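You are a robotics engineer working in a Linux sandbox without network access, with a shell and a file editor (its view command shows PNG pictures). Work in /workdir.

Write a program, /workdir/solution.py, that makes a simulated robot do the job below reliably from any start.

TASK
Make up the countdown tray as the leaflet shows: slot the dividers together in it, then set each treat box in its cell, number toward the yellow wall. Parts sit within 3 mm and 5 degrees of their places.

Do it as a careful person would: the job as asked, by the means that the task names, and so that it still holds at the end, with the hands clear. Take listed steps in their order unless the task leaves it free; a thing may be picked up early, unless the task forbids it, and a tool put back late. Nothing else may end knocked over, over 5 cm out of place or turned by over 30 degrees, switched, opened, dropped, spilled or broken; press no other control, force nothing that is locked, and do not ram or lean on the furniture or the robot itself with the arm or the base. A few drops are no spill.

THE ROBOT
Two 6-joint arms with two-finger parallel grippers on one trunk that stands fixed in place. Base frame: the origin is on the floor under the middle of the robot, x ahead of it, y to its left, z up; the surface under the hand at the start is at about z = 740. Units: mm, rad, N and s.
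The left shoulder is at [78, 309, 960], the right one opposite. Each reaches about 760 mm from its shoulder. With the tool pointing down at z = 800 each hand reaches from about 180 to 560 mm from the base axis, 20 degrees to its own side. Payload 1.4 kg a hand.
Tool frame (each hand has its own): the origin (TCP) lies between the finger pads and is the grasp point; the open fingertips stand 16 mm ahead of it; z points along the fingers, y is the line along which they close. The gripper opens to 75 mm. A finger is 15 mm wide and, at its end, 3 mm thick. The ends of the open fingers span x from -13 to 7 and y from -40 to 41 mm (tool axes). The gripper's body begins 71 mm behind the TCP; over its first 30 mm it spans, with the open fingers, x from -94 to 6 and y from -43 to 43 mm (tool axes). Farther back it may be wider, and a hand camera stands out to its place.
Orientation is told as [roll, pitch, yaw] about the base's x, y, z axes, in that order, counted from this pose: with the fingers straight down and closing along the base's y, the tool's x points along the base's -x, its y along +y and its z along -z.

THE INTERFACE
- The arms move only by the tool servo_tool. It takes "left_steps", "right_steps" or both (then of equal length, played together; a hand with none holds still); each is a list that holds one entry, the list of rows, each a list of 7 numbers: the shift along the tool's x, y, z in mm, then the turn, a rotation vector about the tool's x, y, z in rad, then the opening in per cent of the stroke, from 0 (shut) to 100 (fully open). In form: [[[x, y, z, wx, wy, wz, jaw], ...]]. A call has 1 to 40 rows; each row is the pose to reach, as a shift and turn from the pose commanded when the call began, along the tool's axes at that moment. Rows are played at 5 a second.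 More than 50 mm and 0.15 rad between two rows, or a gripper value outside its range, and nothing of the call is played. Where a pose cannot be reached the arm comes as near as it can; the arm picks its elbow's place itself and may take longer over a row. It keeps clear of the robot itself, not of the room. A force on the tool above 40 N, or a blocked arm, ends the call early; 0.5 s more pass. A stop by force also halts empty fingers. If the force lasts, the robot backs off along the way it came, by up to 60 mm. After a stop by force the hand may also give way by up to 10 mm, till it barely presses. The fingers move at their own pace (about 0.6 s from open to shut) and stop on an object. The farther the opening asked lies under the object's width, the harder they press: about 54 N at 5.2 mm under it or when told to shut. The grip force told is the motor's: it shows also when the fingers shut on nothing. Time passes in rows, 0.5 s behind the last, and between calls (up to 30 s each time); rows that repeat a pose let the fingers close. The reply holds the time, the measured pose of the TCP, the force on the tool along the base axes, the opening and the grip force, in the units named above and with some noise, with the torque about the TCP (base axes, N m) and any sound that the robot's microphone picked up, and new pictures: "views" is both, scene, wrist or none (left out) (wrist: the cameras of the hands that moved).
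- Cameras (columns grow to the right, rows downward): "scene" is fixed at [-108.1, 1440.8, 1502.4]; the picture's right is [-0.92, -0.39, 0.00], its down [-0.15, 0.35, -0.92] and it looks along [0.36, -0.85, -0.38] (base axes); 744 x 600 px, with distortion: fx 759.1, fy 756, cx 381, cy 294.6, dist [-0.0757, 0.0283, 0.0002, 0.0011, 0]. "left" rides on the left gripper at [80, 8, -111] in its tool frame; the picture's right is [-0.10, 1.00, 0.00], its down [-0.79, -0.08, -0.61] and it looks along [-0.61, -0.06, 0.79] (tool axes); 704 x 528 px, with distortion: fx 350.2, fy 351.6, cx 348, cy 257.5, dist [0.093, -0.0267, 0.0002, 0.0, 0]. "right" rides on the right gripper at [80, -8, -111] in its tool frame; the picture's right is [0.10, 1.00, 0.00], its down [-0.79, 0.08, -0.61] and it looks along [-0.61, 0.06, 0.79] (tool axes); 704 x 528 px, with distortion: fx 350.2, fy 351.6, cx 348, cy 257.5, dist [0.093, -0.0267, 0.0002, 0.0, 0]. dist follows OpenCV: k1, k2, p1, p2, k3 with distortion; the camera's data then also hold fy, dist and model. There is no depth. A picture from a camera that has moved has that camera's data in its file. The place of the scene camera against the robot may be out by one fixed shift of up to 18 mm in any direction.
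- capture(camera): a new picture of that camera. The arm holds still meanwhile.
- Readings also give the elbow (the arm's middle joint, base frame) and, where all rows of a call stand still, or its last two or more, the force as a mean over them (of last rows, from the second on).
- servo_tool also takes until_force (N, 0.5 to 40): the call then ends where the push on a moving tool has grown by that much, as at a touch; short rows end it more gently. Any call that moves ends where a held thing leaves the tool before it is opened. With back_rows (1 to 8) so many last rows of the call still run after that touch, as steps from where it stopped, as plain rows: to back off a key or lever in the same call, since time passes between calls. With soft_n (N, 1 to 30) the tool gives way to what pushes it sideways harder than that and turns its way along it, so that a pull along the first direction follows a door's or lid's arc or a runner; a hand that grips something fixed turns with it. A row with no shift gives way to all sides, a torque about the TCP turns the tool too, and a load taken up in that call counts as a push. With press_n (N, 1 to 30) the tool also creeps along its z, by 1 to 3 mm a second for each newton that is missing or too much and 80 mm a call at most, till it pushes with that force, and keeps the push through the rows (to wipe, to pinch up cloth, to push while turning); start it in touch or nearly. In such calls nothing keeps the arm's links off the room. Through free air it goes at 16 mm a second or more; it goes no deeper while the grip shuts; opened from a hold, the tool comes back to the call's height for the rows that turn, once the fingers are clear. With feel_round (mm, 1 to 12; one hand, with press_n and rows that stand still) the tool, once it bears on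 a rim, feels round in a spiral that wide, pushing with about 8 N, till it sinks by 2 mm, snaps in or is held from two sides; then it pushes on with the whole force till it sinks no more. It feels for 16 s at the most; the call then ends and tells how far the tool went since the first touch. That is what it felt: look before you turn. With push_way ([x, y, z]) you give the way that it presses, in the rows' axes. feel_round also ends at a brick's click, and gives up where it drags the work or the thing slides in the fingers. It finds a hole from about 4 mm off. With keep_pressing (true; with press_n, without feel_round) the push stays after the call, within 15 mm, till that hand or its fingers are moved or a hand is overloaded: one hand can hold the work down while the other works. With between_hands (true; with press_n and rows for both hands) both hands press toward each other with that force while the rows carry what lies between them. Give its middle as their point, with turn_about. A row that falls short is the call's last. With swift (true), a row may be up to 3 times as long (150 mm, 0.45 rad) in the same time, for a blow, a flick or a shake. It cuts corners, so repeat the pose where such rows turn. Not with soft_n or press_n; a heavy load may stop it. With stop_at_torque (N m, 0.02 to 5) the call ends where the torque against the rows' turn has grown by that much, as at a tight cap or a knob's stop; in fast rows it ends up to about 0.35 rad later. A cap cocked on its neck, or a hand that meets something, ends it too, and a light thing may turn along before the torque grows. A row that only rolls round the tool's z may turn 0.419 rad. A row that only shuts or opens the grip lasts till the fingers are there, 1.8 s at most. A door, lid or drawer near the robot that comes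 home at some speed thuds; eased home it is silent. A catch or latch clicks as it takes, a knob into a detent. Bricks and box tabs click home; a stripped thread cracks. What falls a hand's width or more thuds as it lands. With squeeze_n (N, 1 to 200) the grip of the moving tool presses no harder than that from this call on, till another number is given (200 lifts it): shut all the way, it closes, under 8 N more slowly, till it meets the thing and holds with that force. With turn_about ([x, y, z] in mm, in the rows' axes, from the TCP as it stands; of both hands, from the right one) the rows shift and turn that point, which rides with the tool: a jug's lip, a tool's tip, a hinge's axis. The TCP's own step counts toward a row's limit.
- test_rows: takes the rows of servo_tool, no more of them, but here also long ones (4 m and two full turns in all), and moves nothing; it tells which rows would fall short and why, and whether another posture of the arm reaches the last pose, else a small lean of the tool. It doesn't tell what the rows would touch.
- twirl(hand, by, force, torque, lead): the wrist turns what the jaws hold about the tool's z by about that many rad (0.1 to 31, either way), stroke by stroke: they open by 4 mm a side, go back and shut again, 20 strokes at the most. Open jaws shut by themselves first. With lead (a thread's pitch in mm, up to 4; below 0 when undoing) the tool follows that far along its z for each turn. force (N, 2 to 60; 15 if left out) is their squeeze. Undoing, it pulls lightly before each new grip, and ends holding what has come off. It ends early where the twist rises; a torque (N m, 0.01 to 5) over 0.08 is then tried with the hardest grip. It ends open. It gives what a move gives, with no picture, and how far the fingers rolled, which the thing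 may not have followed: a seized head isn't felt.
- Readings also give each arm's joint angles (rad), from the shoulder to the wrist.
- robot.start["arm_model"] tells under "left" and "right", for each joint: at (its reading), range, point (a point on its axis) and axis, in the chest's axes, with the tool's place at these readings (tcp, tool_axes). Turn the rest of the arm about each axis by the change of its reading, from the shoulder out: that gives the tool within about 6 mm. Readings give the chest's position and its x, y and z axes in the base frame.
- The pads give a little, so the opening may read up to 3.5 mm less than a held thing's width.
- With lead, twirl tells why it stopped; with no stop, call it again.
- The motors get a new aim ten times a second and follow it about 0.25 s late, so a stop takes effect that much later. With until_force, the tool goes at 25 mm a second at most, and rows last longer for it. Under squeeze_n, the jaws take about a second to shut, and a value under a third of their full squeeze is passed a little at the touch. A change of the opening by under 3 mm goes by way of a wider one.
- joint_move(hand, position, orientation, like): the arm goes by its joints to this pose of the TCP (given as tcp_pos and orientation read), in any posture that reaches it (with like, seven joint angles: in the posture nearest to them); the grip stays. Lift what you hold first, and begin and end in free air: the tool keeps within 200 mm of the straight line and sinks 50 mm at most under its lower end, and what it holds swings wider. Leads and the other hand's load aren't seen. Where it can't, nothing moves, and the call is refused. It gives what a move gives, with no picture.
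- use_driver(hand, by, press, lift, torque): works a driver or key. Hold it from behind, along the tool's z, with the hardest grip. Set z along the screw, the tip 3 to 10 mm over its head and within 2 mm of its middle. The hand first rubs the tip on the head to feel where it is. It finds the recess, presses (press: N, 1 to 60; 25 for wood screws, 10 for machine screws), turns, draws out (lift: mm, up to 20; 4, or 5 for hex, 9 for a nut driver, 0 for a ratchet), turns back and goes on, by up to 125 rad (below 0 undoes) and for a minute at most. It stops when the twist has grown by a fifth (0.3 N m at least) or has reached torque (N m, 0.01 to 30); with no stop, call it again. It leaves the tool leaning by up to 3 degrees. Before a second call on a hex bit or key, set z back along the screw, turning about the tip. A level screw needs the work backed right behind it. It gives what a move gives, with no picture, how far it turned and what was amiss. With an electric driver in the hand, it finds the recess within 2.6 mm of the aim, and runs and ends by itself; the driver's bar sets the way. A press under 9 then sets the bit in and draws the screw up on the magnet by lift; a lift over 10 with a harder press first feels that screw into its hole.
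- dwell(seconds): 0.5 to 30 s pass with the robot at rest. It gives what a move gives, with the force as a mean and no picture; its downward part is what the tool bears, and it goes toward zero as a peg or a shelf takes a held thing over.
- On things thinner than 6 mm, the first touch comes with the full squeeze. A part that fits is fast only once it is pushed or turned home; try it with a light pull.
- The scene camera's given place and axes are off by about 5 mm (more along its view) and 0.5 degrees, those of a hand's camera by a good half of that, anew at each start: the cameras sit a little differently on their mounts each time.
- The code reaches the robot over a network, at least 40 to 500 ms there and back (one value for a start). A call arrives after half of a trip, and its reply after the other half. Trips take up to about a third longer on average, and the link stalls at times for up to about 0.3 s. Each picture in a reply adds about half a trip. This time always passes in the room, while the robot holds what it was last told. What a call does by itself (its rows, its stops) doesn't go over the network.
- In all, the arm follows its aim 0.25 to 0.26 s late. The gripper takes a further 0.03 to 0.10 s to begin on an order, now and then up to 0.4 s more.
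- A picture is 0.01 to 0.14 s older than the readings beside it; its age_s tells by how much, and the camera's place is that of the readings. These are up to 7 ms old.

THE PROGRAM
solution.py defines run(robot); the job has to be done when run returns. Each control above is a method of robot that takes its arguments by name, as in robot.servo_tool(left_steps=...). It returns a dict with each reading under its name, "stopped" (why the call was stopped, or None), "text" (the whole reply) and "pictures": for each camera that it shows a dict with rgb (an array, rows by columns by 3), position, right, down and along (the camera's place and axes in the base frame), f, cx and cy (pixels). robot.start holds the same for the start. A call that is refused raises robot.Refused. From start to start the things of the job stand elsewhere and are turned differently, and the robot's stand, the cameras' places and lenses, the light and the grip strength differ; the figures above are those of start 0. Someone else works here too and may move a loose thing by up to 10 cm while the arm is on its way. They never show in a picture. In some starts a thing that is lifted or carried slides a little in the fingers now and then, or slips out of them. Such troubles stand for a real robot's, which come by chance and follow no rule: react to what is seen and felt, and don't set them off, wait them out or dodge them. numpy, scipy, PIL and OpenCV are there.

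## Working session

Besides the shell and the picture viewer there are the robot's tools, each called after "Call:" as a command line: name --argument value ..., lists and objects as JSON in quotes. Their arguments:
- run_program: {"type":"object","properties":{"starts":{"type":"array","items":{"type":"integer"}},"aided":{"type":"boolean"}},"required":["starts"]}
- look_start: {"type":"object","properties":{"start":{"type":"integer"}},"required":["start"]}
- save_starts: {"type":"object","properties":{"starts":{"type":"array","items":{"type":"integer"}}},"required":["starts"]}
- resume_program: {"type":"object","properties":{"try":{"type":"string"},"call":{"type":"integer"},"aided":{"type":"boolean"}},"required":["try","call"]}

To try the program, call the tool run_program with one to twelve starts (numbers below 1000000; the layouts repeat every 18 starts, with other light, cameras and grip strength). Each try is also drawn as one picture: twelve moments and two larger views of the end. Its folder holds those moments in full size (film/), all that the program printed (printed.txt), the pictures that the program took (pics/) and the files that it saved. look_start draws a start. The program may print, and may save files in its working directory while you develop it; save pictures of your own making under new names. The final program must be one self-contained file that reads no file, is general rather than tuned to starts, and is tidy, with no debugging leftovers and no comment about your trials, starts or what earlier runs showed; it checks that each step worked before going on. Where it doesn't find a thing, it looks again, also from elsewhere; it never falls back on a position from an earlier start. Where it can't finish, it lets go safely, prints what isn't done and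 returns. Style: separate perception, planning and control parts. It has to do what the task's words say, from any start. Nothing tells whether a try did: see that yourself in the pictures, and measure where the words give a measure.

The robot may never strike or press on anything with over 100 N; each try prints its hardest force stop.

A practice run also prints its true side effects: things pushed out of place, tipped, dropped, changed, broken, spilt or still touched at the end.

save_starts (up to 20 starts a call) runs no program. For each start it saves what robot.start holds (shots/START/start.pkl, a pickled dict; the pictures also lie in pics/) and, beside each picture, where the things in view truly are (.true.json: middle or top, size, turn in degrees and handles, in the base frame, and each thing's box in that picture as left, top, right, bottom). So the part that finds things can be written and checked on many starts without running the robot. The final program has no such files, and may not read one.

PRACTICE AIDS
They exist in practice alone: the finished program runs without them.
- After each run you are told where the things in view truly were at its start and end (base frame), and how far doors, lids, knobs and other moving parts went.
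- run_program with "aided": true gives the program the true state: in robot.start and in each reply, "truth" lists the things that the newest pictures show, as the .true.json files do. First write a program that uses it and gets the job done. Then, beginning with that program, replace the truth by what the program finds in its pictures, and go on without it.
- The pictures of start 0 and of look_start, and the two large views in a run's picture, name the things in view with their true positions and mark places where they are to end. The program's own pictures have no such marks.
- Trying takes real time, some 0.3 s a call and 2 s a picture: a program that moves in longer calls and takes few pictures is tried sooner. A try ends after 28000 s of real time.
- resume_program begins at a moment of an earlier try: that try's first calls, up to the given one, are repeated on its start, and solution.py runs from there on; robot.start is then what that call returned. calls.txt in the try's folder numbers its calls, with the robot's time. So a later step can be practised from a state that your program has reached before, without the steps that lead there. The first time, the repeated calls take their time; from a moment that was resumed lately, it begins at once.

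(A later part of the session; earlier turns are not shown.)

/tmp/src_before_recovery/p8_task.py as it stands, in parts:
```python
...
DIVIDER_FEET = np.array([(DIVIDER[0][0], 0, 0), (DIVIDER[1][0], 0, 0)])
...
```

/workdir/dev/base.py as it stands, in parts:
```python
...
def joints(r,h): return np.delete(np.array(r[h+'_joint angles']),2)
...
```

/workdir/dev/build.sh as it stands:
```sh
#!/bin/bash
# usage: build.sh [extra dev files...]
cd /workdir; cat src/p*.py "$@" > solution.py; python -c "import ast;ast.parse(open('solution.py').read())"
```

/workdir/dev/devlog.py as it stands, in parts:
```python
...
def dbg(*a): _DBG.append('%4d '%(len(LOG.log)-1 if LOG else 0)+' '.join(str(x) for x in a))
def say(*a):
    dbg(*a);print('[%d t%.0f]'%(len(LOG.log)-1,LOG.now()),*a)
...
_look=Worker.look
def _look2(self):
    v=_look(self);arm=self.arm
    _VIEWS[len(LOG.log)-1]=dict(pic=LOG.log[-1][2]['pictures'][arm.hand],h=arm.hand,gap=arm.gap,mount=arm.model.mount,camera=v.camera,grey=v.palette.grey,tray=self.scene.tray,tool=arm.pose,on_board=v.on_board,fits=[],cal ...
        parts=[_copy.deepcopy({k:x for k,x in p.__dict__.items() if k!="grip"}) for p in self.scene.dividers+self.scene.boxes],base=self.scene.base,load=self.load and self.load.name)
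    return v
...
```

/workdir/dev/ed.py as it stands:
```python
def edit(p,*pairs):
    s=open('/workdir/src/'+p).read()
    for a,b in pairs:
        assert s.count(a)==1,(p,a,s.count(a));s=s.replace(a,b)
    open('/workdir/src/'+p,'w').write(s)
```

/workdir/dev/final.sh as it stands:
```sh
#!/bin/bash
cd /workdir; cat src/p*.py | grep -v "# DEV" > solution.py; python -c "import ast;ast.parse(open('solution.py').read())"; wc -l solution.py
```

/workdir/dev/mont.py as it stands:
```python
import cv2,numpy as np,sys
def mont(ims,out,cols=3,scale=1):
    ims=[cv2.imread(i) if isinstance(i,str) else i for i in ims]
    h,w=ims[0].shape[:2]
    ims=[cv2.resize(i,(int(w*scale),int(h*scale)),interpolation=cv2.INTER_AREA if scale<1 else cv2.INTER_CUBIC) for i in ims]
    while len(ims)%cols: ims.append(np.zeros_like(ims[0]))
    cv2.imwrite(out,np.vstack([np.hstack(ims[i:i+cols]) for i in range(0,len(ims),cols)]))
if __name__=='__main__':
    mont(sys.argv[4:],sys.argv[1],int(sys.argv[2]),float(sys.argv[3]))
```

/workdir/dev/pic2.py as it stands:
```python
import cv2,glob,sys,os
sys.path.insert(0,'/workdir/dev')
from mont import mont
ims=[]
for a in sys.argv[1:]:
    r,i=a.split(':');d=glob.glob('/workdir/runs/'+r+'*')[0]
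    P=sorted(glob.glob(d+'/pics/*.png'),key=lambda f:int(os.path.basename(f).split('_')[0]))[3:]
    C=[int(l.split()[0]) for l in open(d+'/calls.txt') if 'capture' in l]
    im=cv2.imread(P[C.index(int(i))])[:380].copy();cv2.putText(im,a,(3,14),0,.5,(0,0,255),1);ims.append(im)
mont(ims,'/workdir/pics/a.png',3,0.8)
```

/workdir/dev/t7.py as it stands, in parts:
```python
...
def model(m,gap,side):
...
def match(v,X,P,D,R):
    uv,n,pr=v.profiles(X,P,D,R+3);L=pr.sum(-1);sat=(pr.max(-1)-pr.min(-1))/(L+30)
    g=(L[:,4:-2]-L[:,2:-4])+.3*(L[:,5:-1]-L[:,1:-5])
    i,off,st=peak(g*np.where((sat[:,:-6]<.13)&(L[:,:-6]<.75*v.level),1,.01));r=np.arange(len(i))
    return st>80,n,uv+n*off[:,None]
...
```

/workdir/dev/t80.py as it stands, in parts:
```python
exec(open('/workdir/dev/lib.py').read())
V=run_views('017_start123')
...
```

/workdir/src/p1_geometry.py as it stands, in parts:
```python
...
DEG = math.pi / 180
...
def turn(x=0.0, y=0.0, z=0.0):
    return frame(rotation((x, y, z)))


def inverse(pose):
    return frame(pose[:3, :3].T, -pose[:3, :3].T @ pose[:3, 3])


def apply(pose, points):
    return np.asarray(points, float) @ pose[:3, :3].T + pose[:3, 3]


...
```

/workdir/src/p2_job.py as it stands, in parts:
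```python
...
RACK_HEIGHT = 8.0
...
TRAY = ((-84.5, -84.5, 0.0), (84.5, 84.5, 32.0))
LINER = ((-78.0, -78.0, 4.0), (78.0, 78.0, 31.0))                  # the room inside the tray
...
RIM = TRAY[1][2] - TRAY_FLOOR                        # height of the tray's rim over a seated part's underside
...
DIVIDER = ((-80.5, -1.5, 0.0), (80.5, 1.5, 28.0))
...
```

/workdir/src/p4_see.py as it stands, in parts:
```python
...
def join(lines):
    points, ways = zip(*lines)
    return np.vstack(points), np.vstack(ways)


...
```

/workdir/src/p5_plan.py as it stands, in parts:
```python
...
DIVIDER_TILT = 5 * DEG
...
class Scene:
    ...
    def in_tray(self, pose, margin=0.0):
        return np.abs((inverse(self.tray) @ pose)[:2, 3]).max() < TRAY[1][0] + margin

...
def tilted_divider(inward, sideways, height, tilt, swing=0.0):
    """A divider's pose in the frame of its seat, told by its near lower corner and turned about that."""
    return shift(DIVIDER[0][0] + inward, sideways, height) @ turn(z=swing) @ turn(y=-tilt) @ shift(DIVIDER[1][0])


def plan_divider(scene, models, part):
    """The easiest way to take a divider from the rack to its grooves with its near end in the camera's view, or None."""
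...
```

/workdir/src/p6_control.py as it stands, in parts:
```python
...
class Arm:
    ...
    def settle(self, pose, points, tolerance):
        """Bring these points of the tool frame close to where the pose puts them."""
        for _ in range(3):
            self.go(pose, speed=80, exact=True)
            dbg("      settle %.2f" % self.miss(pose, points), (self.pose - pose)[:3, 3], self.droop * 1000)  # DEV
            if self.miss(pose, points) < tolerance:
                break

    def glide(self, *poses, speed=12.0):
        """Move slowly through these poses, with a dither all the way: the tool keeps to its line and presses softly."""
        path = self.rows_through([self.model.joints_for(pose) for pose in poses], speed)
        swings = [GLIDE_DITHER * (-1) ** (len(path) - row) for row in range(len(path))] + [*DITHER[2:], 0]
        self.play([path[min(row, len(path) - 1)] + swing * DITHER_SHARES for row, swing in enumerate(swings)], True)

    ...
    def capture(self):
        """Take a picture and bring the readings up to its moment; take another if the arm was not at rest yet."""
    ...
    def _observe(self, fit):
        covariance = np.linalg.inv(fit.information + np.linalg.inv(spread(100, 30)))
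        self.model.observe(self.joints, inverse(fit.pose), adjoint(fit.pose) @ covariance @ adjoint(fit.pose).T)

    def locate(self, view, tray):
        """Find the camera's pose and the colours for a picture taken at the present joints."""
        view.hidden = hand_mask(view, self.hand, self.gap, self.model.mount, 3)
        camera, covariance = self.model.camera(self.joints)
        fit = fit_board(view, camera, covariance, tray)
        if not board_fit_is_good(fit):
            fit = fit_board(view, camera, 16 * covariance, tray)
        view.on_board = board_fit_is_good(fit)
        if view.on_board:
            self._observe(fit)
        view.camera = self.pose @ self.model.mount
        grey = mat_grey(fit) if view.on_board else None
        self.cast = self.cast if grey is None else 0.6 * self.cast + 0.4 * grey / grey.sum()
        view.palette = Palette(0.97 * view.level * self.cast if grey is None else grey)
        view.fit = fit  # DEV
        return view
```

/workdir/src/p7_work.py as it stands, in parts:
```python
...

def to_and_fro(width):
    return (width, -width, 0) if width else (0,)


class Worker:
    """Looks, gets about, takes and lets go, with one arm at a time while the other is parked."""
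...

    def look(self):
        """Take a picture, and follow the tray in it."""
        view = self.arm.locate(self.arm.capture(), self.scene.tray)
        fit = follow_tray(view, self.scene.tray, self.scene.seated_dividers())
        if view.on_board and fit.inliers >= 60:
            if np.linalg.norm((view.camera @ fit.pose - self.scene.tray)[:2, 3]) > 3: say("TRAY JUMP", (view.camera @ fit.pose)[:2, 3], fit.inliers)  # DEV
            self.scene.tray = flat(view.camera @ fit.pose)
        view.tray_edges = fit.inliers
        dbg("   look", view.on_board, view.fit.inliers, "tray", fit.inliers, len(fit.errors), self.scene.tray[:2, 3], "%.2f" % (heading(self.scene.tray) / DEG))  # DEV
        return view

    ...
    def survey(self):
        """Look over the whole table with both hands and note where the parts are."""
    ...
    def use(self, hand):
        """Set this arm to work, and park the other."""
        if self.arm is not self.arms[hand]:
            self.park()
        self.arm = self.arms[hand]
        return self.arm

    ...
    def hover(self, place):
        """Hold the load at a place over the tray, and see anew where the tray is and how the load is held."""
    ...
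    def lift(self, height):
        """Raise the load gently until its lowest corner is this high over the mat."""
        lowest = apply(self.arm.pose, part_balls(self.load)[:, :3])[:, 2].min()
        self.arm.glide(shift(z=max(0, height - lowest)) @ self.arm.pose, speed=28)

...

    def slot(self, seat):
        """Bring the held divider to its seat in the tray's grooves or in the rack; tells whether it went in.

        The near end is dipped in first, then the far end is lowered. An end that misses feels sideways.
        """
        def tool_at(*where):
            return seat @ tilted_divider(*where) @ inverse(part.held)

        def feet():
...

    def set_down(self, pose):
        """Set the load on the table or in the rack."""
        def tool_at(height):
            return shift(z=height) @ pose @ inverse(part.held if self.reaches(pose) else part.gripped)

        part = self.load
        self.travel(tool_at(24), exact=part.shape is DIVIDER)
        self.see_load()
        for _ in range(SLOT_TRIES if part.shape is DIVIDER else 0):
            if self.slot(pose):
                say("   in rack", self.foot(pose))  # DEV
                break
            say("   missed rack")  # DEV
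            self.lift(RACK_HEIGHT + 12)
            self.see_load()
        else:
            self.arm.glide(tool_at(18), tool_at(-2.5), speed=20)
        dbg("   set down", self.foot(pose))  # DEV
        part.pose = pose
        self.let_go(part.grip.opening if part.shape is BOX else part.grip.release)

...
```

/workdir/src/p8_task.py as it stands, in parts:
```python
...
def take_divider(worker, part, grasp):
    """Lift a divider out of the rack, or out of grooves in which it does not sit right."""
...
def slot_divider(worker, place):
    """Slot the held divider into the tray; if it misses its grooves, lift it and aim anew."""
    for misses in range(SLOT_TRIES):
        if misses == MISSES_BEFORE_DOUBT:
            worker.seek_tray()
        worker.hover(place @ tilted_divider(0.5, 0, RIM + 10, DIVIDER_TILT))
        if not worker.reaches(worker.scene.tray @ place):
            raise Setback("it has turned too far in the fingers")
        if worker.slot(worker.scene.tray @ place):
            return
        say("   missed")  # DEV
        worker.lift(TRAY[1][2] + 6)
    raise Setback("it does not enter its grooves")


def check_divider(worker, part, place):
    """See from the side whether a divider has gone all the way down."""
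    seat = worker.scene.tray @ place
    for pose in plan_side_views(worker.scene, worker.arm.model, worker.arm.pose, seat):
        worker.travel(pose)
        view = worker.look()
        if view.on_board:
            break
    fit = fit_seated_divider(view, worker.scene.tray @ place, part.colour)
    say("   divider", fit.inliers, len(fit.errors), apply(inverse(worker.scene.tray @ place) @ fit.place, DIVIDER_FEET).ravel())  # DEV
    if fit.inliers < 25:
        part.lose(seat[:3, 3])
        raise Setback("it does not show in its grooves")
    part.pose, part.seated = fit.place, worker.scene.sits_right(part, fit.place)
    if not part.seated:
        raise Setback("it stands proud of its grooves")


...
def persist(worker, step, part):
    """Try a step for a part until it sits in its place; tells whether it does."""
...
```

```bash
cd /workdir; python - <<'E'
import sys;sys.path.insert(0,'/workdir/dev')
from ed import edit
s=open('src/p7_work.py').read()
a=s.index('    def slot(self, seat):');b=s.index('    def set_down(self, pose):')
s=s[:a]+s[b:]
s=s.replace('''

def to_and_fro(width):
    return (width, -width, 0) if width else (0,)
''','')
s=s.rstrip('\n')+'''


# ---- Slotting a divider ------------------------------------------------------------------------------

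def to_and_fro(width):
    return (width, -width, 0) if width else (0,)


class Slotting:
    """One try at bringing the held divider to its seat, in the tray's grooves or in the rack.

    The near end is dipped in first, then the far end is lowered. In touch the arm gives way more than its readings
    show, so pictures tell where the ends are, and the aim is put right by them.
    """

    def __init__(self, worker, seat):
        self.worker, self.arm, self.held, self.seat = worker, worker.arm, worker.load.held, seat
        self.in_tray = worker.scene.in_tray(seat)
        self.rim = RIM if self.in_tray else RACK_HEIGHT
        self.aim = np.zeros(3)                       # corrections: lengthwise, sideways and of the swing

    def tool_at(self, lengthwise, height, tilt, sideways=0.0, swing=0.0):
        lengthwise, sideways, swing = self.aim + (lengthwise, sideways, swing)
        return self.seat @ tilted_divider(lengthwise, sideways, height, tilt, swing) @ inverse(self.held)

    def feet(self, tool):
        return apply(inverse(self.seat) @ tool @ self.held, DIVIDER_FEET)

    def ends_down(self):
        dbg("      feet", self.feet(self.arm.pose).ravel())  # DEV
        return self.feet(self.arm.pose)[:, 2] < self.rim - 3

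    def seen_feet(self):
        scene = self.worker.scene
        place = inverse(scene.tray) @ self.seat
        view = self.worker.look(in_touch=True)
        self.seat = scene.tray @ place if self.in_tray else self.seat
        dbg("      seen", self.feet(view.camera @ inverse(self.arm.model.mount)).ravel(), self.aim * (1, 1, 57))  # DEV
        return self.feet(view.camera @ inverse(self.arm.model.mount))

    def is_caught(self, near):
        """Whether the near corner is down between its guides, rather than on them or in front of them."""
        return near[2] < self.rim - 3 and (near[0] < LINER[0][0] - 0.9 or not self.in_tray)

    def correct(self, near, far=None):
        """Put the aim right by where the corners are seen; by the far one only once the near one is caught."""
        self.aim[1] -= np.clip(near[1], -2, 2)
        if far is not None:
            self.aim[0] = np.clip(self.aim[0] + DIVIDER[0][0] - near[0], -2, 1)
            self.aim[2] -= np.clip(far[1] - near[1], -3, 3) / (2 * DIVIDER[1][0])

    def near_end_enters(self):
        low = self.rim - 8
        for width in (0, 1.2, 1.5, 2.5):
            dbg("     near", width)  # DEV
            if not self.ends_down()[0]:
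                self.arm.glide(self.tool_at(0.5, self.rim + 3, DIVIDER_TILT), self.tool_at(0.5, low, DIVIDER_TILT))
            if self.ends_down()[0]:
                self.arm.glide(*(self.tool_at(-1, low, 0.9 * DIVIDER_TILT, aside) for aside in to_and_fro(width)), speed=5)
            near, far = self.seen_feet()
            self.correct(near, far if self.is_caught(near) else None)
            if self.is_caught(near):
                return True
        return False

    def far_end_enters(self):
        raised = (-1, self.rim - 8, 0.9 * DIVIDER_TILT)
        lowered = (-1, self.rim - 10, 1.6 * DEG) if self.in_tray else (-1, 0, 0)
        for width in np.array([0, 0.6, 0.6, 1.2]) * DEG:
            dbg("     far", width / DEG)  # DEV
            self.arm.glide(self.tool_at(*raised), self.tool_at(*lowered), speed=10)
            if not self.ends_down()[1]:
                near, far = self.seen_feet()
                if not self.is_caught(near):
                    return False
                self.correct(near, far)
                self.arm.glide(*(self.tool_at(*lowered, swing=angle) for angle in to_and_fro(width)), speed=3)
            if self.ends_down()[1]:
                return True
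        return False

    def succeeds(self):
        self.arm.settle(self.tool_at(0.5, self.rim + 4, DIVIDER_TILT), apply(self.held, DIVIDER_FEET), 0.9)
        if not (self.near_end_enters() and self.far_end_enters()):
            return False
        self.aim /= 2
        self.arm.glide(self.tool_at(0, -2.5, 0))
        dbg("      home", self.feet(self.arm.pose).ravel())  # DEV
        return self.feet(self.arm.pose)[:, 2].max() < 10


'''
open('src/p7_work.py','w').write(s)
edit('p7_work.py',('self.slot(pose)','Slotting(self, pose).succeeds()'),
('''    def look(self):
        """Take a picture, and follow the tray in it."""
        view = self.arm.locate(self.arm.capture(), self.scene.tray)''','''    def look(self, in_touch=False):
        """Take a picture, and follow the tray in it."""
        view = self.arm.locate(self.arm.capture(), self.scene.tray, in_touch)'''))
edit('p8_task.py',('worker.slot(worker.scene.tray @ place)','Slotting(worker, worker.scene.tray @ place).succeeds()'))
edit('p6_control.py',('''    def locate(self, view, tray):
        """Find the camera's pose and the colours for a picture taken at the present joints."""''','''    def locate(self, view, tray, in_touch=False):
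        """Find the camera's pose and the colours for a picture just taken. The model learns from it unless the arm is in touch."""'''),
('''        if view.on_board:
            self._observe(fit)
        view.camera = self.pose @ self.model.mount
''','''        if view.on_board and not in_touch:
            self._observe(fit)
        view.camera = inverse(fit.pose) if view.on_board and in_touch else self.pose @ self.model.mount
'''))
s=open('dev/devlog.py').read().replace('def _look2(self):\n    v=_look(self)','def _look2(self,**k):\n    v=_look(self,**k)');open('dev/devlog.py','w').write(s)
E
cat > dev/peck.py <<'E'


# ---- DEV ONLY: slot the second divider again and again
def make_up_tray(worker):
    worker.survey()
    persist(worker, place_divider, worker.scene.dividers[0])
    part=worker.scene.dividers[1]
    move = plan_divider(worker.scene, worker.models, part)
    place = part.place @ turn(z=move.flip)
    arm=worker.use(move.hand)
    take_divider(worker, part, move.grasp)
    for _ in range(7):
        worker.hover(place @ tilted_divider(0.5, 0, RIM + 10, DIVIDER_TILT))
        say('try',Slotting(worker, worker.scene.tray @ place).succeeds(),worker.scene.tray[:2,3])
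        worker.lift(TRAY[1][2] + 6)
E
bash dev/build.sh dev/peck.py dev/devlog.py
```

```text
(no output)
```

Call:
run_program --starts '[130]' --aided true

```text
start 130: the program ran to its end; ended at 332 s after 143 calls; force stops 0; side effects: none; picture: runs/024_start130/film.png
truly, at the start (base frame, mm): black divider middle [480.0, 70.0, 760.0], turned 0.0 degrees; purple divider middle [480.0, 112.0, 760.0], turned 0.0 degrees; black divider middle [480.0, 154.0, 760.0], turned 0.0 degrees; purple divider middle [480.0, 196.0, 760.0], turned 0.0 degrees; orange treat box middle [405.0, -586.0, 769.0], turned 38.0 degrees; white treat box middle [435.0, 388.0, 769.0], turned 163.0 degrees; green treat box middle [640.0, -188.0, 775.0], turned -12.0 degrees; purple treat box middle [551.0, -471.0, 775.0], turned -69.0 degrees; yellow treat box middle [250.0, 193.0, 769.0], turned -157.0 degrees; red treat box middle [501.0, -195.0, 775.0], turned -62.0 degrees; teal treat box middle [549.0, -353.0, 775.0], turned -43.0 degrees; pink treat box middle [661.0, 284.0, 775.0], turned -170.0 degrees; black treat box middle [299.0, -234.0, 769.0], turned 70.0 degrees; countdown tray middle [480.0, -55.0, 762.0], turned -90.0 degrees; countdown project board middle [515.0, -105.0, 747.0], turned -90.0 degrees
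truly, at the end (base frame, mm): black divider middle [508.0, -56.0, 764.0], turned 90.0 degrees; purple divider middle [480.0, 112.0, 760.0], turned 0.0 degrees; black divider middle [481.0, 154.0, 760.0], turned 0.0 degrees; purple divider middle [480.0, 196.0, 760.0], turned 0.0 degrees; orange treat box middle [405.0, -586.0, 769.0], turned 38.0 degrees; white treat box middle [435.0, 388.0, 769.0], turned 163.0 degrees; green treat box middle [640.0, -188.0, 775.0], turned -12.0 degrees; purple treat box middle [551.0, -471.0, 775.0], turned -69.0 degrees; yellow treat box middle [250.0, 193.0, 769.0], turned -157.0 degrees; red treat box middle [501.0, -195.0, 775.0], turned -62.0 degrees; teal treat box middle [549.0, -353.0, 775.0], turned -43.0 degrees; pink treat box middle [661.0, 284.0, 775.0], turned -170.0 degrees; black treat box middle [299.0, -234.0, 769.0], turned 70.0 degrees
[18 t23] black divider
[41 t82]    divider 149 149 [-80.52  -0.04   0.78  80.48  -0.09   0.66]
[58 t129] try True [-0.07  0.16]
[68 t152] try True [-1.09  0.47]
[79 t179] try True [-0.52  0.62]
[91 t208] try True [-0.11  0.53]
[103 t237] try True [0.36 0.34]
[115 t263] try True [ 0.59 -0.36]
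[126 t289] try True [ 0.55 -0.61]
[140 t325]    in rack [ 0.17 -0.7   0.53]
Not in place: black divider, purple divider, purple divider, green treat box, white treat box, orange treat box, red treat box, yellow treat box, purple treat box, black treat box, pink treat box, teal treat box.
real 435 cpu 21 calls 144 pics 41
```

```bash
cd /workdir; cut -c1-130 runs/024_start130/debug.txt | grep "seen\|near\|far\|try\|home\|rack \[" | awk '{$1=$1};1' | head -90
```

```text
30 near 0
33 seen [-80.29 -0.47 21.13 80.17 -0.53 34.24] [0. 0. 0.]
33 far 0.0
35 seen [-80.19 -0.37 19.66 80.73 -0.06 24.93] [-0.21 0.47 0.02]
37 home [-80.32 -0.16 0.46 80.68 -0.46 1.02]
51 near 0
54 seen [-77.6 1.44 22.01 82.83 0.93 35.49] [0. 0. 0.]
54 near 1.2
56 seen [-79.8 0.01 19.75 80.7 -0.23 32.51] [ 0. -1.44 0. ]
56 far 0.0
58 home [-80.85 -0.04 0.57 80.15 -0.09 0.57]
58 try True [-0.07 0.16]
61 near 0
64 seen [-77.24 2.33 21.58 83.2 1.97 34.94] [0. 0. 0.]
64 near 1.2
66 seen [-79.5 -0.47 19.65 80.96 -0.58 32.79] [ 0. -2. 0.]
66 far 0.0
68 home [-81.61 -0.37 0.13 79.39 0.07 0.54]
68 try True [-1.09 0.47]
72 near 0
75 seen [-77.66 1.71 20.77 82.76 1.66 34.35] [0. 0. 0.]
75 near 1.2
77 seen [-79.04 0.12 20.68 81.42 0.08 33.87] [ 0. -1.71 0. ]
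77 far 0.0
79 home [-81.55 -0.42 0.36 79.45 -0.43 0.23]
79 try True [-0.52 0.62]
84 near 0
87 seen [-78.59 0.52 21.25 81.87 0.64 34.42] [0. 0. 0.]
87 near 1.2
89 seen [-79.37 0.01 19.3 81.13 0.02 32.07] [ 0. -0.52 0. ]
89 far 0.0
91 home [-81.42 -0.37 0.64 79.58 -0.13 0.49]
91 try True [-0.11 0.53]
96 near 0
99 seen [-78. 0.52 20.32 82.47 1.02 33.43] [0. 0. 0.]
99 near 1.2
101 seen [-79.12 0.55 19.11 81.37 0.49 31.88] [ 0. -0.52 0. ]
101 far 0.0
103 home [-80.94 -1.11 0.2 80.06 -1.4 -0.31]
103 try True [0.36 0.34]
106 near 0
109 seen [-77.58 2.26 19.19 82.85 2.5 32.7 ] [0. 0. 0.]
109 near 1.2
111 seen [-79.13 0.07 18.41 81.34 -0.24 31.47] [ 0. -2. 0.]
111 far 0.0
113 seen [-79.25 0. 21.68 81.62 0.76 27.98] [-1.37 -2.07 0.11]
115 home [-81.73 -1.27 1.16 79.27 -1.18 0.91]
115 try True [ 0.59 -0.36]
119 near 0
122 seen [-77.87 0.51 21.97 82.61 0.4 34.86] [0. 0. 0.]
122 near 1.2
124 seen [-78.95 0.47 20.85 81.52 0.43 33.84] [ 0. -0.51 0. ]
124 far 0.0
126 home [-81.79 -0.5 0.65 79.21 -0.23 0.42]
126 try True [ 0.55 -0.61]
133 near 0
135 seen [-77.04 -0.83 7.04 83.17 -1.18 22.91] [0. 0. 0.]
135 near 1.2
138 seen [-80.37 0.35 0.22 80.04 -0.12 13.91] [0. 0.83 0. ]
138 far 0.0
140 home [-80.33 -0.57 0.12 80.67 -0.84 0.93]
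140 in rack [ 0.17 -0.7 0.53]
```

```bash
cd /workdir; cat > /tmp/e.py <<'E'
import sys;sys.path.insert(0,'/workdir/dev')
from ed import edit
edit('p7_work.py',('''    def correct(self, near, far=None):
        """Put the aim right by where the corners are seen; by the far one only once the near one is caught."""
        self.aim[1] -= np.clip(near[1], -2, 2)
        if far is not None:
            self.aim[0] = np.clip(self.aim[0] + DIVIDER[0][0] - near[0], -2, 1)
            self.aim[2] -= np.clip(far[1] - near[1], -3, 3) / (2 * DIVIDER[1][0])
''','''    def correct_aim(self):
        """Put the aim right by a picture; tells whether the near corner is down between its guides."""
        near, far = self.seen_feet()
        caught = near[2] < self.rim - 3 and (near[0] < LINER[0][0] - 0.9 or not self.in_tray)
        self.aim[0] = np.clip(self.aim[0] + (1 if caught else 0.3) * (DIVIDER[0][0] - near[0]), -2, 1)
        self.aim[1] -= np.clip(near[1], -2, 2)
        self.aim[2] -= caught * np.clip(far[1] - near[1], -3, 3) / (2 * DIVIDER[1][0])
        return caught
'''),
('''    def is_caught(self, near):
        """Whether the near corner is down between its guides, rather than on them or in front of them."""
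        return near[2] < self.rim - 3 and (near[0] < LINER[0][0] - 0.9 or not self.in_tray)

''',''),
('''            near, far = self.seen_feet()
            self.correct(near, far if self.is_caught(near) else None)
            if self.is_caught(near):
''','''            if self.correct_aim():
'''),
('''                near, far = self.seen_feet()
                if not self.is_caught(near):
                    return False
                self.correct(near, far)
''','''                if not self.correct_aim():
                    return False
'''))
E
python /tmp/e.py; bash dev/build.sh dev/devlog.py
```

```text
(no output)
```

Call:
run_program --starts '[132,133,134,135,136,137]'

```text
start 132: the program ran to its end; ended at 667 s after 280 calls; force stops 0; side effects: none; picture: runs/025_start132/film.png
truly, at the start (base frame, mm): black divider middle [530.0, 320.0, 760.0], turned 0.0 degrees; purple divider middle [530.0, 362.0, 760.0], turned 0.0 degrees; black divider middle [530.0, 404.0, 760.0], turned 0.0 degrees; purple divider middle [530.0, 446.0, 760.0], turned 0.0 degrees; orange treat box middle [533.0, -83.0, 775.0], turned 0.0 degrees; white treat box middle [624.0, 635.0, 769.0], turned -9.0 degrees; green treat box middle [515.0, -279.0, 772.0], turned 90.0 degrees; purple treat box middle [537.0, -172.0, 775.0], turned -113.0 degrees; yellow treat box middle [327.0, 260.0, 769.0], turned 138.0 degrees; red treat box middle [532.0, 5.0, 775.0], turned -156.0 degrees; teal treat box middle [427.0, -237.0, 775.0], turned -124.0 degrees; pink treat box middle [446.0, 588.0, 769.0], turned 20.0 degrees; black treat box middle [699.0, -176.0, 775.0], turned 107.0 degrees; countdown project board middle [565.0, 145.0, 747.0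], turned -90.0 degrees; countdown tray middle [530.0, 195.0, 762.0], turned -90.0 degrees
truly, at the end (base frame, mm): black divider middle [556.0, 195.0, 764.0], turned -90.0 degrees; purple divider middle [530.0, 168.0, 764.0], turned 0.0 degrees; black divider middle [503.0, 195.0, 764.0], turned -90.0 degrees; purple divider middle [529.0, 221.0, 764.0], turned 1.0 degrees; orange treat box middle [582.0, 248.0, 779.0], turned -90.0 degrees; white treat box middle [582.0, 195.0, 779.0], turned -90.0 degrees; green treat box middle [583.0, 143.0, 779.0], turned -90.0 degrees; purple treat box middle [529.0, 248.0, 779.0], turned -89.0 degrees; yellow treat box middle [530.0, 196.0, 779.0], turned -89.0 degrees; red treat box middle [529.0, 142.0, 779.0], turned -90.0 degrees; teal treat box middle [476.0, 247.0, 779.0], turned -90.0 degrees; pink treat box middle [477.0, 194.0, 779.0], turned -90.0 degrees; black treat box middle [478.0, 141.0, 779.0], turned -90.0 degrees
[18 t23] black divider
[38 t76]    divider 159 160 [-80.57   0.06  -0.32  80.43   0.25   0.25]
[38 t76] black divider
[56 t119]    divider 166 166 [-80.56   0.03  -0.55  80.44   0.21   0.56]
[56 t119] purple divider
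[75 t163]    divider 149 149 [-80.6   -0.06   0.52  80.4   -0.28   0.49]
[75 t163] purple divider
[93 t203]    divider 146 147 [-80.55  -0.     0.38  80.45  -0.12   0.12]
[93 t203] green treat box
[118 t267] white treat box
[134 t305] orange treat box
[159 t370] red treat box
[175 t406] yellow treat box
[190 t445] purple treat box
[215 t506] black treat box
[240 t570] pink treat box
[252 t600] teal treat box
The tray is made up.
real 1087 cpu 43 calls 281 pics 66

start 133: the program ran to its end; ended at 836 s after 323 calls; force stops 0; side effects: none; picture: runs/025_start133/film.png
truly, at the start (base frame, mm): black divider middle [530.0, 220.0, 760.0], turned 0.0 degrees; purple divider middle [530.0, 262.0, 760.0], turned 0.0 degrees; black divider middle [530.0, 304.0, 760.0], turned 0.0 degrees; purple divider middle [530.0, 346.0, 760.0], turned 0.0 degrees; orange treat box middle [531.0, -420.0, 769.0], turned -43.0 degrees; white treat box middle [714.0, 451.0, 774.0], turned 146.0 degrees; green treat box middle [334.0, -223.0, 769.0], turned 66.0 degrees; purple treat box middle [721.0, -284.0, 774.0], turned -51.0 degrees; yellow treat box middle [721.0, 315.0, 774.0], turned 147.0 degrees; red treat box middle [692.0, -34.0, 775.0], turned 60.0 degrees; teal treat box middle [593.0, -138.0, 775.0], turned -18.0 degrees; pink treat box middle [592.0, 497.0, 769.0], turned 108.0 degrees; black treat box middle [405.0, -316.0, 773.0], turned -17.0 degrees; countdown tray middle [530.0, 95.0, 762.0], turned -90.0 degrees; countdown project board middle [565.0, 45.0, 747.0], turned -90.0 degrees
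truly, at the end (base frame, mm): black divider middle [559.0, 96.0, 764.0], turned -90.0 degrees; purple divider middle [532.0, 70.0, 764.0], turned 0.0 degrees; black divider middle [506.0, 96.0, 764.0], turned -90.0 degrees; purple divider middle [532.0, 123.0, 764.0], turned 0.0 degrees; orange treat box middle [585.0, 149.0, 779.0], turned -90.0 degrees; white treat box middle [586.0, 96.0, 779.0], turned -90.0 degrees; green treat box middle [584.0, 43.0, 779.0], turned -90.0 degrees; purple treat box middle [532.0, 149.0, 779.0], turned -90.0 degrees; yellow treat box middle [533.0, 96.0, 779.0], turned -90.0 degrees; red treat box middle [532.0, 43.0, 779.0], turned -90.0 degrees; teal treat box middle [480.0, 149.0, 779.0], turned -90.0 degrees; pink treat box middle [481.0, 96.0, 779.0], turned -90.0 degrees; black treat box middle [479.0, 42.0, 779.0], turned -90.0 degrees
[18 t26] black divider
[38 t81]    divider 158 158 [-80.57   0.11   0.84  80.43   0.31   0.39]
[38 t81] black divider
[64 t143]    divider 172 172 [-80.57   0.12   0.97  80.42   0.31   0.78]
[64 t143] purple divider
[84 t192]    divider 151 152 [-80.61  -0.05   0.35  80.39  -0.26   0.28]
[84 t192] purple divider
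[102 t234]    divider 146 147 [-80.54   0.02   0.17  80.46  -0.07  -0.17]
[102 t234] green treat box
[128 t305] white treat box
[152 t366] orange treat box
[178 t435] red treat box
[204 t511] yellow treat box
[223 t564]    missed
[232 t584] purple treat box
[257 t654] black treat box
[270 t689] pink treat box
The pink treat box: it is not where it was seen.
[273 t701] SETBACK it is not where it was seen
[273 t701] pink treat box
[273 t701] SEARCH pink treat box [ 60.93 401.89  -5.93]
[278 t713]    found [ 61.62 402.15  -6.05] [-0. -0.  1.] False
[294 t754] teal treat box
The tray is made up.
real 1331 cpu 57 calls 324 pics 79

start 134: the program ran to its end; ended at 669 s after 267 calls; force stops 0; side effects: none; picture: runs/025_start134/film.png
truly, at the start (base frame, mm): black divider middle [530.0, 120.0, 760.0], turned 0.0 degrees; purple divider middle [530.0, 162.0, 760.0], turned 0.0 degrees; black divider middle [530.0, 204.0, 760.0], turned 0.0 degrees; purple divider middle [530.0, 246.0, 760.0], turned 0.0 degrees; orange treat box middle [417.0, -352.0, 775.0], turned 85.0 degrees; white treat box middle [303.0, 222.0, 769.0], turned 175.0 degrees; purple treat box middle [516.0, -165.0, 775.0], turned -5.0 degrees; yellow treat box middle [670.0, 311.0, 775.0], turned -32.0 degrees; red treat box middle [401.0, -233.0, 773.0], turned 38.0 degrees; teal treat box middle [658.0, -520.0, 769.0], turned 36.0 degrees; pink treat box middle [657.0, 152.0, 775.0], turned 136.0 degrees; black treat box middle [430.0, -436.0, 775.0], turned 110.0 degrees; countdown tray middle [530.0, -5.0, 762.0], turned -90.0 degrees; countdown project board middle [565.0, -55.0, 747.0], turned -90.0 degrees
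truly, at the end (base frame, mm): purple divider middle [528.0, -31.0, 764.0], turned 0.0 degrees; black divider middle [502.0, -4.0, 764.0], turned -90.0 degrees; purple divider middle [529.0, 22.0, 764.0], turned 0.0 degrees; orange treat box middle [582.0, 50.0, 779.0], turned -90.0 degrees; white treat box middle [581.0, -4.0, 779.0], turned -90.0 degrees; green treat box middle [580.0, -56.0, 779.0], turned -90.0 degrees; purple treat box middle [528.0, 49.0, 779.0], turned -90.0 degrees; yellow treat box middle [528.0, -4.0, 779.0], turned -90.0 degrees; red treat box middle [528.0, -59.0, 779.0], turned -91.0 degrees; teal treat box middle [476.0, 50.0, 779.0], turned -90.0 degrees; pink treat box middle [475.0, -4.0, 779.0], turned -90.0 degrees; black treat box middle [475.0, -57.0, 779.0], turned -90.0 degrees
[18 t24] black divider
[37 t77]    divider 153 154 [-80.53   0.07   1.29  80.47   0.12   0.7 ]
[37 t77] black divider
[55 t120]    divider 149 149 [-80.55   0.07   1.05  80.44   0.2    0.4 ]
[55 t120] purple divider
[76 t168]    divider 136 137 [-80.59  -0.06   0.26  80.41  -0.26   0.44]
[76 t168] purple divider
[94 t208]    divider 142 142 [-80.57  -0.05   0.3   80.43  -0.22   0.45]
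[94 t208] green treat box
[109 t247] white treat box
[122 t285] orange treat box
The orange treat box: the fingers did not close on it.
[138 t331] SETBACK the fingers did not close on it
[138 t331] orange treat box
[142 t336] MOVED orange treat box [-53.06 -44.28  -0.2    0.22   0.15   0.51]
[155 t366] red treat box
[169 t406] yellow treat box
[185 t445] purple treat box
[200 t485] black treat box
[213 t520] pink treat box
[238 t584] teal treat box
The tray is made up.
real 1087 cpu 44 calls 268 pics 65

start 135: the program ran to its end; ended at 631 s after 269 calls; force stops 0; side effects: none; picture: runs/025_start135/film.png
truly, at the start (base frame, mm): black divider middle [530.0, 120.0, 760.0], turned 0.0 degrees; purple divider middle [530.0, 162.0, 760.0], turned 0.0 degrees; black divider middle [530.0, 204.0, 760.0], turned 0.0 degrees; purple divider middle [530.0, 246.0, 760.0], turned 0.0 degrees; orange treat box middle [354.0, -251.0, 769.0], turned 54.0 degrees; white treat box middle [677.0, 216.0, 775.0], turned -108.0 degrees; green treat box middle [511.0, -321.0, 775.0], turned -109.0 degrees; purple treat box middle [453.0, -394.0, 775.0], turned -96.0 degrees; yellow treat box middle [512.0, 393.0, 769.0], turned 158.0 degrees; red treat box middle [481.0, -227.0, 775.0], turned 100.0 degrees; teal treat box middle [556.0, -155.0, 775.0], turned 170.0 degrees; pink treat box middle [400.0, 158.0, 773.0], turned 167.0 degrees; black treat box middle [671.0, -302.0, 775.0], turned -139.0 degrees; countdown tray middle [530.0, -5.0, 762.0], turned -90.0 degrees; countdown project board middle [565.0, -55.0, 747.0], turned -90.0 degrees
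truly, at the end (base frame, mm): black divider middle [557.0, -6.0, 764.0], turned -91.0 degrees; purple divider middle [529.0, -32.0, 764.0], turned -1.0 degrees; black divider middle [504.0, -5.0, 764.0], turned -91.0 degrees; purple divider middle [530.0, 21.0, 764.0], turned -1.0 degrees; orange treat box middle [584.0, 46.0, 779.0], turned -91.0 degrees; white treat box middle [582.0, -5.0, 779.0], turned -91.0 degrees; green treat box middle [582.0, -59.0, 779.0], turned -91.0 degrees; purple treat box middle [532.0, 48.0, 779.0], turned -91.0 degrees; yellow treat box middle [530.0, -5.0, 779.0], turned -91.0 degrees; red treat box middle [529.0, -58.0, 779.0], turned -91.0 degrees; teal treat box middle [479.0, 48.0, 779.0], turned -91.0 degrees; pink treat box middle [477.0, -3.0, 779.0], turned -91.0 degrees; black treat box middle [477.0, -57.0, 779.0], turned -91.0 degrees
[18 t23] black divider
[40 t80]    divider 155 156 [-80.5   -0.05   0.18  80.5   -0.07  -0.1 ]
[40 t80] black divider
[58 t123]    divider 158 158 [-80.58   0.08   0.97  80.42   0.28   0.63]
[58 t123] purple divider
[82 t176]    divider 141 142 [-80.57  -0.01  -0.13  80.43  -0.19   0.26]
[82 t176] purple divider
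[103 t220]    divider 153 155 [-80.57  -0.04   0.26  80.43  -0.22   0.77]
[103 t220] green treat box
[118 t255] white treat box
[135 t296] orange treat box
The orange treat box: it is not where it was seen.
[138 t305] SETBACK it is not where it was seen
[138 t305] orange treat box
[138 t305] SEARCH orange treat box [-175.55 -246.05   -5.98]
[140 t310] STUDY [-243.94 -208.63   -8.59] [-0.14 -0.03  0.99]
[142 t314]    found [-249.59 -210.32   -5.96] [-0. -0.  1.] False
[167 t380] red treat box
[181 t416] yellow treat box
[206 t476] purple treat box
[222 t516] black treat box
[235 t545] pink treat box
[250 t584] teal treat box
The tray is made up.
real 1038 cpu 45 calls 270 pics 67

start 136: the program ran to its end; ended at 654 s after 263 calls; force stops 0; side effects: none; picture: runs/025_start136/film.png
truly, at the start (base frame, mm): black divider middle [480.0, 120.0, 760.0], turned 0.0 degrees; purple divider middle [480.0, 162.0, 760.0], turned 0.0 degrees; black divider middle [480.0, 204.0, 760.0], turned 0.0 degrees; purple divider middle [480.0, 246.0, 760.0], turned 0.0 degrees; orange treat box middle [571.0, -208.0, 775.0], turned -94.0 degrees; white treat box middle [552.0, 320.0, 775.0], turned 171.0 degrees; green treat box middle [634.0, -116.0, 775.0], turned 63.0 degrees; purple treat box middle [389.0, -235.0, 775.0], turned 109.0 degrees; yellow treat box middle [640.0, 174.0, 775.0], turned 89.0 degrees; red treat box middle [575.0, -393.0, 775.0], turned -6.0 degrees; teal treat box middle [446.0, -525.0, 769.0], turned 17.0 degrees; pink treat box middle [489.0, 445.0, 769.0], turned 122.0 degrees; black treat box middle [250.0, -335.0, 769.0], turned 85.0 degrees; countdown project board middle [515.0, -55.0, 747.0], turned -90.0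 degrees; countdown tray middle [480.0, -5.0, 762.0], turned -90.0 degrees
truly, at the end (base frame, mm): black divider middle [507.0, -5.0, 764.0], turned -90.0 degrees; purple divider middle [480.0, -32.0, 764.0], turned 0.0 degrees; black divider middle [454.0, -5.0, 764.0], turned -90.0 degrees; purple divider middle [480.0, 21.0, 764.0], turned 0.0 degrees; orange treat box middle [533.0, 48.0, 779.0], turned -90.0 degrees; white treat box middle [534.0, -5.0, 779.0], turned -90.0 degrees; green treat box middle [533.0, -59.0, 779.0], turned -90.0 degrees; purple treat box middle [479.0, 47.0, 779.0], turned -90.0 degrees; yellow treat box middle [480.0, -5.0, 779.0], turned -90.0 degrees; red treat box middle [480.0, -58.0, 779.0], turned -90.0 degrees; teal treat box middle [427.0, 48.0, 779.0], turned -90.0 degrees; pink treat box middle [427.0, -6.0, 779.0], turned -90.0 degrees; black treat box middle [427.0, -59.0, 779.0], turned -90.0 degrees
[18 t24] black divider
[36 t74]    divider 157 157 [-80.58   0.13   0.6   80.42   0.36   0.73]
[36 t74] black divider
[54 t117]    divider 155 158 [-80.58   0.1    0.54  80.42   0.35   1.06]
[54 t117] purple divider
[77 t170]    divider 145 149 [-80.57  -0.03   0.75  80.43  -0.19   1.01]
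[77 t170] purple divider
[97 t216]    divider 149 152 [-80.6   -0.06   0.66  80.4   -0.26   0.8 ]
[97 t216] green treat box
[122 t280] white treat box
[138 t323] orange treat box
[155 t365] red treat box
[171 t402] yellow treat box
[199 t477] purple treat box
[214 t515] black treat box
[227 t550] pink treat box
[244 t597] teal treat box
The tray is made up.
real 1067 cpu 38 calls 264 pics 62

start 137: the program ran to its end; ended at 640 s after 264 calls; force stops 0; side effects: none; picture: runs/025_start137/film.png
truly, at the start (base frame, mm): black divider middle [530.0, 120.0, 760.0], turned 0.0 degrees; purple divider middle [530.0, 162.0, 760.0], turned 0.0 degrees; black divider middle [530.0, 204.0, 760.0], turned 0.0 degrees; purple divider middle [530.0, 246.0, 760.0], turned 0.0 degrees; orange treat box middle [338.0, -234.0, 769.0], turned -146.0 degrees; white treat box middle [472.0, 420.0, 769.0], turned 127.0 degrees; green treat box middle [499.0, -234.0, 775.0], turned 169.0 degrees; purple treat box middle [616.0, -446.0, 775.0], turned 155.0 degrees; yellow treat box middle [473.0, 289.0, 775.0], turned 163.0 degrees; red treat box middle [707.0, -205.0, 775.0], turned -91.0 degrees; teal treat box middle [668.0, -349.0, 775.0], turned 37.0 degrees; pink treat box middle [671.0, 318.0, 775.0], turned 21.0 degrees; black treat box middle [333.0, -447.0, 769.0], turned -100.0 degrees; countdown tray middle [530.0, -5.0, 762.0], turned -90.0 degrees; countdown project board middle [565.0, -55.0, 747.0], turned -90.0 degrees
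truly, at the end (base frame, mm): black divider middle [558.0, -3.0, 764.0], turned -90.0 degrees; purple divider middle [531.0, -29.0, 764.0], turned 0.0 degrees; black divider middle [505.0, -3.0, 764.0], turned -90.0 degrees; purple divider middle [532.0, 23.0, 764.0], turned 0.0 degrees; orange treat box middle [585.0, 50.0, 779.0], turned -91.0 degrees; white treat box middle [585.0, -4.0, 779.0], turned -91.0 degrees; green treat box middle [585.0, -56.0, 779.0], turned -91.0 degrees; purple treat box middle [532.0, 49.0, 779.0], turned -90.0 degrees; yellow treat box middle [533.0, -3.0, 779.0], turned -90.0 degrees; red treat box middle [532.0, -56.0, 779.0], turned -91.0 degrees; teal treat box middle [480.0, 52.0, 779.0], turned -90.0 degrees; pink treat box middle [480.0, -1.0, 779.0], turned -90.0 degrees; black treat box middle [479.0, -57.0, 779.0], turned -90.0 degrees
[18 t23] black divider
[38 t77]    divider 142 142 [-80.54   0.06   0.53  80.46   0.17   0.52]
[38 t77] black divider
[60 t128]    divider 157 157 [-80.57   0.09   1.01  80.43   0.28   0.63]
[60 t128] purple divider
[78 t168]    divider 133 137 [-80.54   0.05  -0.63  80.46  -0.06   0.07]
[78 t168] purple divider
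[100 t214]    divider 142 143 [-80.56  -0.01   0.16  80.44  -0.14   0.1 ]
[100 t214] green treat box
[103 t222] MOVED green treat box [-57.    21.93  -0.35  -0.08  -0.31   2.18]
[118 t257] white treat box
[143 t325] orange treat box
[158 t365] red treat box
[174 t404] yellow treat box
[187 t439] purple treat box
[203 t478] black treat box
[217 t511] pink treat box
[226 t538]    missed
[234 t554] teal treat box
The tray is made up.
real 1062 cpu 42 calls 265 pics 65
```

```bash
cd /workdir; cat runs/025_*/debug.txt | grep -o " near [0-9.]*$\| far [0-9.]*$" | sort | uniq -c; python - <<'E'
import re,glob
for d in sorted(glob.glob('/workdir/runs/025_*')):
    last=None;out=[]
    for l in open(d+'/debug.txt'):
        m=re.search(r'look .*\[(.*)\] (\S+)',l)
        if m: last='(%.1f %.1f %.1f)'%(*map(float,m[1].split()),float(m[2]))
        if re.match(r' *\d+ \w+ (divider|treat box)$',l): out.append(last)
    print(d[-3:],' '.join(out[:5]),'..',out[8],last)
E
sed -n '/ 270 pink/,/ 281 /p' runs/025_start133/debug.txt | cut -c1-170; python dev/pic2.py 025_start133:273 025_start134:136 025_start134:142 2>&1 | tail -1;  grep capture runs/025_start134/calls.txt | awk '$1>125&&$1<145{printf $1" "}'
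```

```text
     24  far 0.0
      3  far 0.6
     24  near 0
      3  near 1.2
132 (0.3 0.3 -0.1) (-0.5 0.6 0.3) (-0.6 0.7 0.4) (-0.7 0.6 0.3) (-1.0 0.5 0.4) .. (-0.5 0.1 0.5) (-0.7 0.3 0.4)
133 (-0.0 0.5 -0.2) (1.1 1.1 0.1) (1.6 1.7 -0.0) (1.3 1.5 -0.0) (0.9 1.5 -0.1) .. (1.9 1.3 0.1) (1.6 1.3 0.1)
134 (-0.0 0.3 -0.0) (-0.2 -0.4 0.4) (-0.4 1.6 0.2) (-1.4 1.2 -0.0) (-1.8 1.3 -0.0) .. (-1.6 1.5 -0.2) (-1.8 1.0 -0.0)
135 (-0.1 0.9 0.0) (1.4 0.3 -0.6) (1.6 0.7 -0.7) (0.0 0.5 -1.1) (-0.4 0.5 -1.1) .. (-0.6 0.6 -1.3) (-0.4 0.4 -1.2)
136 (-0.4 0.7 -0.0) (0.2 0.8 0.1) (0.3 1.0 0.1) (-0.1 0.7 -0.1) (-0.5 0.6 0.0) .. (-0.1 0.5 0.1) (-0.3 0.5 0.0)
137 (0.0 0.1 -0.1) (1.2 1.7 -0.2) (1.4 2.7 -0.3) (1.4 2.5 -0.4) (1.1 2.5 -0.3) .. (1.5 2.8 -0.4) (1.3 2.3 -0.4)
 270 pink treat box
 270   plan left 32.0 2.7 pitch -20 False
 273    look False 88 tray 0 0 [1.65 1.36] 0.03
 273    box shown 0.95 sup 0.32 col 1.00 knob 0.10 lead 0.17 [-0.08  1.85 -0.07  0.08 -0.    0.43]
 273    spot [(1.0, True, array([ 77., 405.,   8.]))]
 273 SETBACK it is not where it was seen
 273 pink treat box
 273 SEARCH pink treat box [ 60.93 401.89  -5.93]
 276    look False 92 tray 0 0 [1.65 1.36] 0.03
 276    spot []
 278    look True 276 tray 0 0 [1.65 1.36] 0.03
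 278    spot [(1.03, False, array([ 62., 402.,  -6.])), (1.11, True, array([ 62., 403.,  -6.]))]
 278    found [ 61.62 402.15  -6.05] [-0. -0.  1.] False
 278   plan left 32.0 3.0 pitch 24 False
 280    look False 34 tray 0 0 [1.65 1.36] 0.03
 280    box shown 1.00 sup 1.10 col 0.97 knob 0.95 lead 2.38 [-1.33  0.09 -0.02  0.18  0.   -0.29]
 281       approach [ 2.19 -2.01  1.93]
ValueError: 136 is not in list
129 135 142 144 
```

```bash
cd /workdir && bash dev/final.sh && python dev/lint.py; wc -l solution.py; grep -n -i -E "DEV|truth|pickle|open\(|debug|start [0-9]|trial|earlier run" solution.py | head -20; cp solution.py dev/final_v2.py; md5sum solution.py
```

```text
2224 solution.py
unused top ['run']
unused methods []
attrs never read set()
go unused set() undefined {'exact', 'speed'}
glide unused set() undefined {'speed'}
long [] blank3 []
[]
2224 solution.py
84:    """Covariance of a pose from standard deviations, one for all axes or one for each."""
261:        deviations = np.r_[30, 30, 4, np.array([0.5, 0.6, 3]) * DEG, np.array([1, 1.5, 2, 2.5, 2.5]) * DEG,
263:        self.covariance = np.diag(np.r_[deviations ** 2, np.diag(self.LOCAL_SPREAD)])
523:    deviations = np.sqrt(np.diag(covariance))
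524:    pixels = 3.5 * view.focal[0] * (deviations[:3].max() / max(camera[2, 3], 100) + deviations[3:].max())
712:    deviations = np.sqrt(np.diag(covariance))
713:    return 2.5 * view.focal[0] * (deviations[:3].max() + size * deviations[3:].max()) / np.linalg.norm(pose[:3, 3])
1943:CELL_TRIALS = ((0, 0), (0, 0), (0, 0), (-2, 0), (2, 0), (0, 2), (0, -2))
2125:    for misses, offset in enumerate(CELL_TRIALS):
e9b1b53be98875a75404f15695157ff1  solution.py
```

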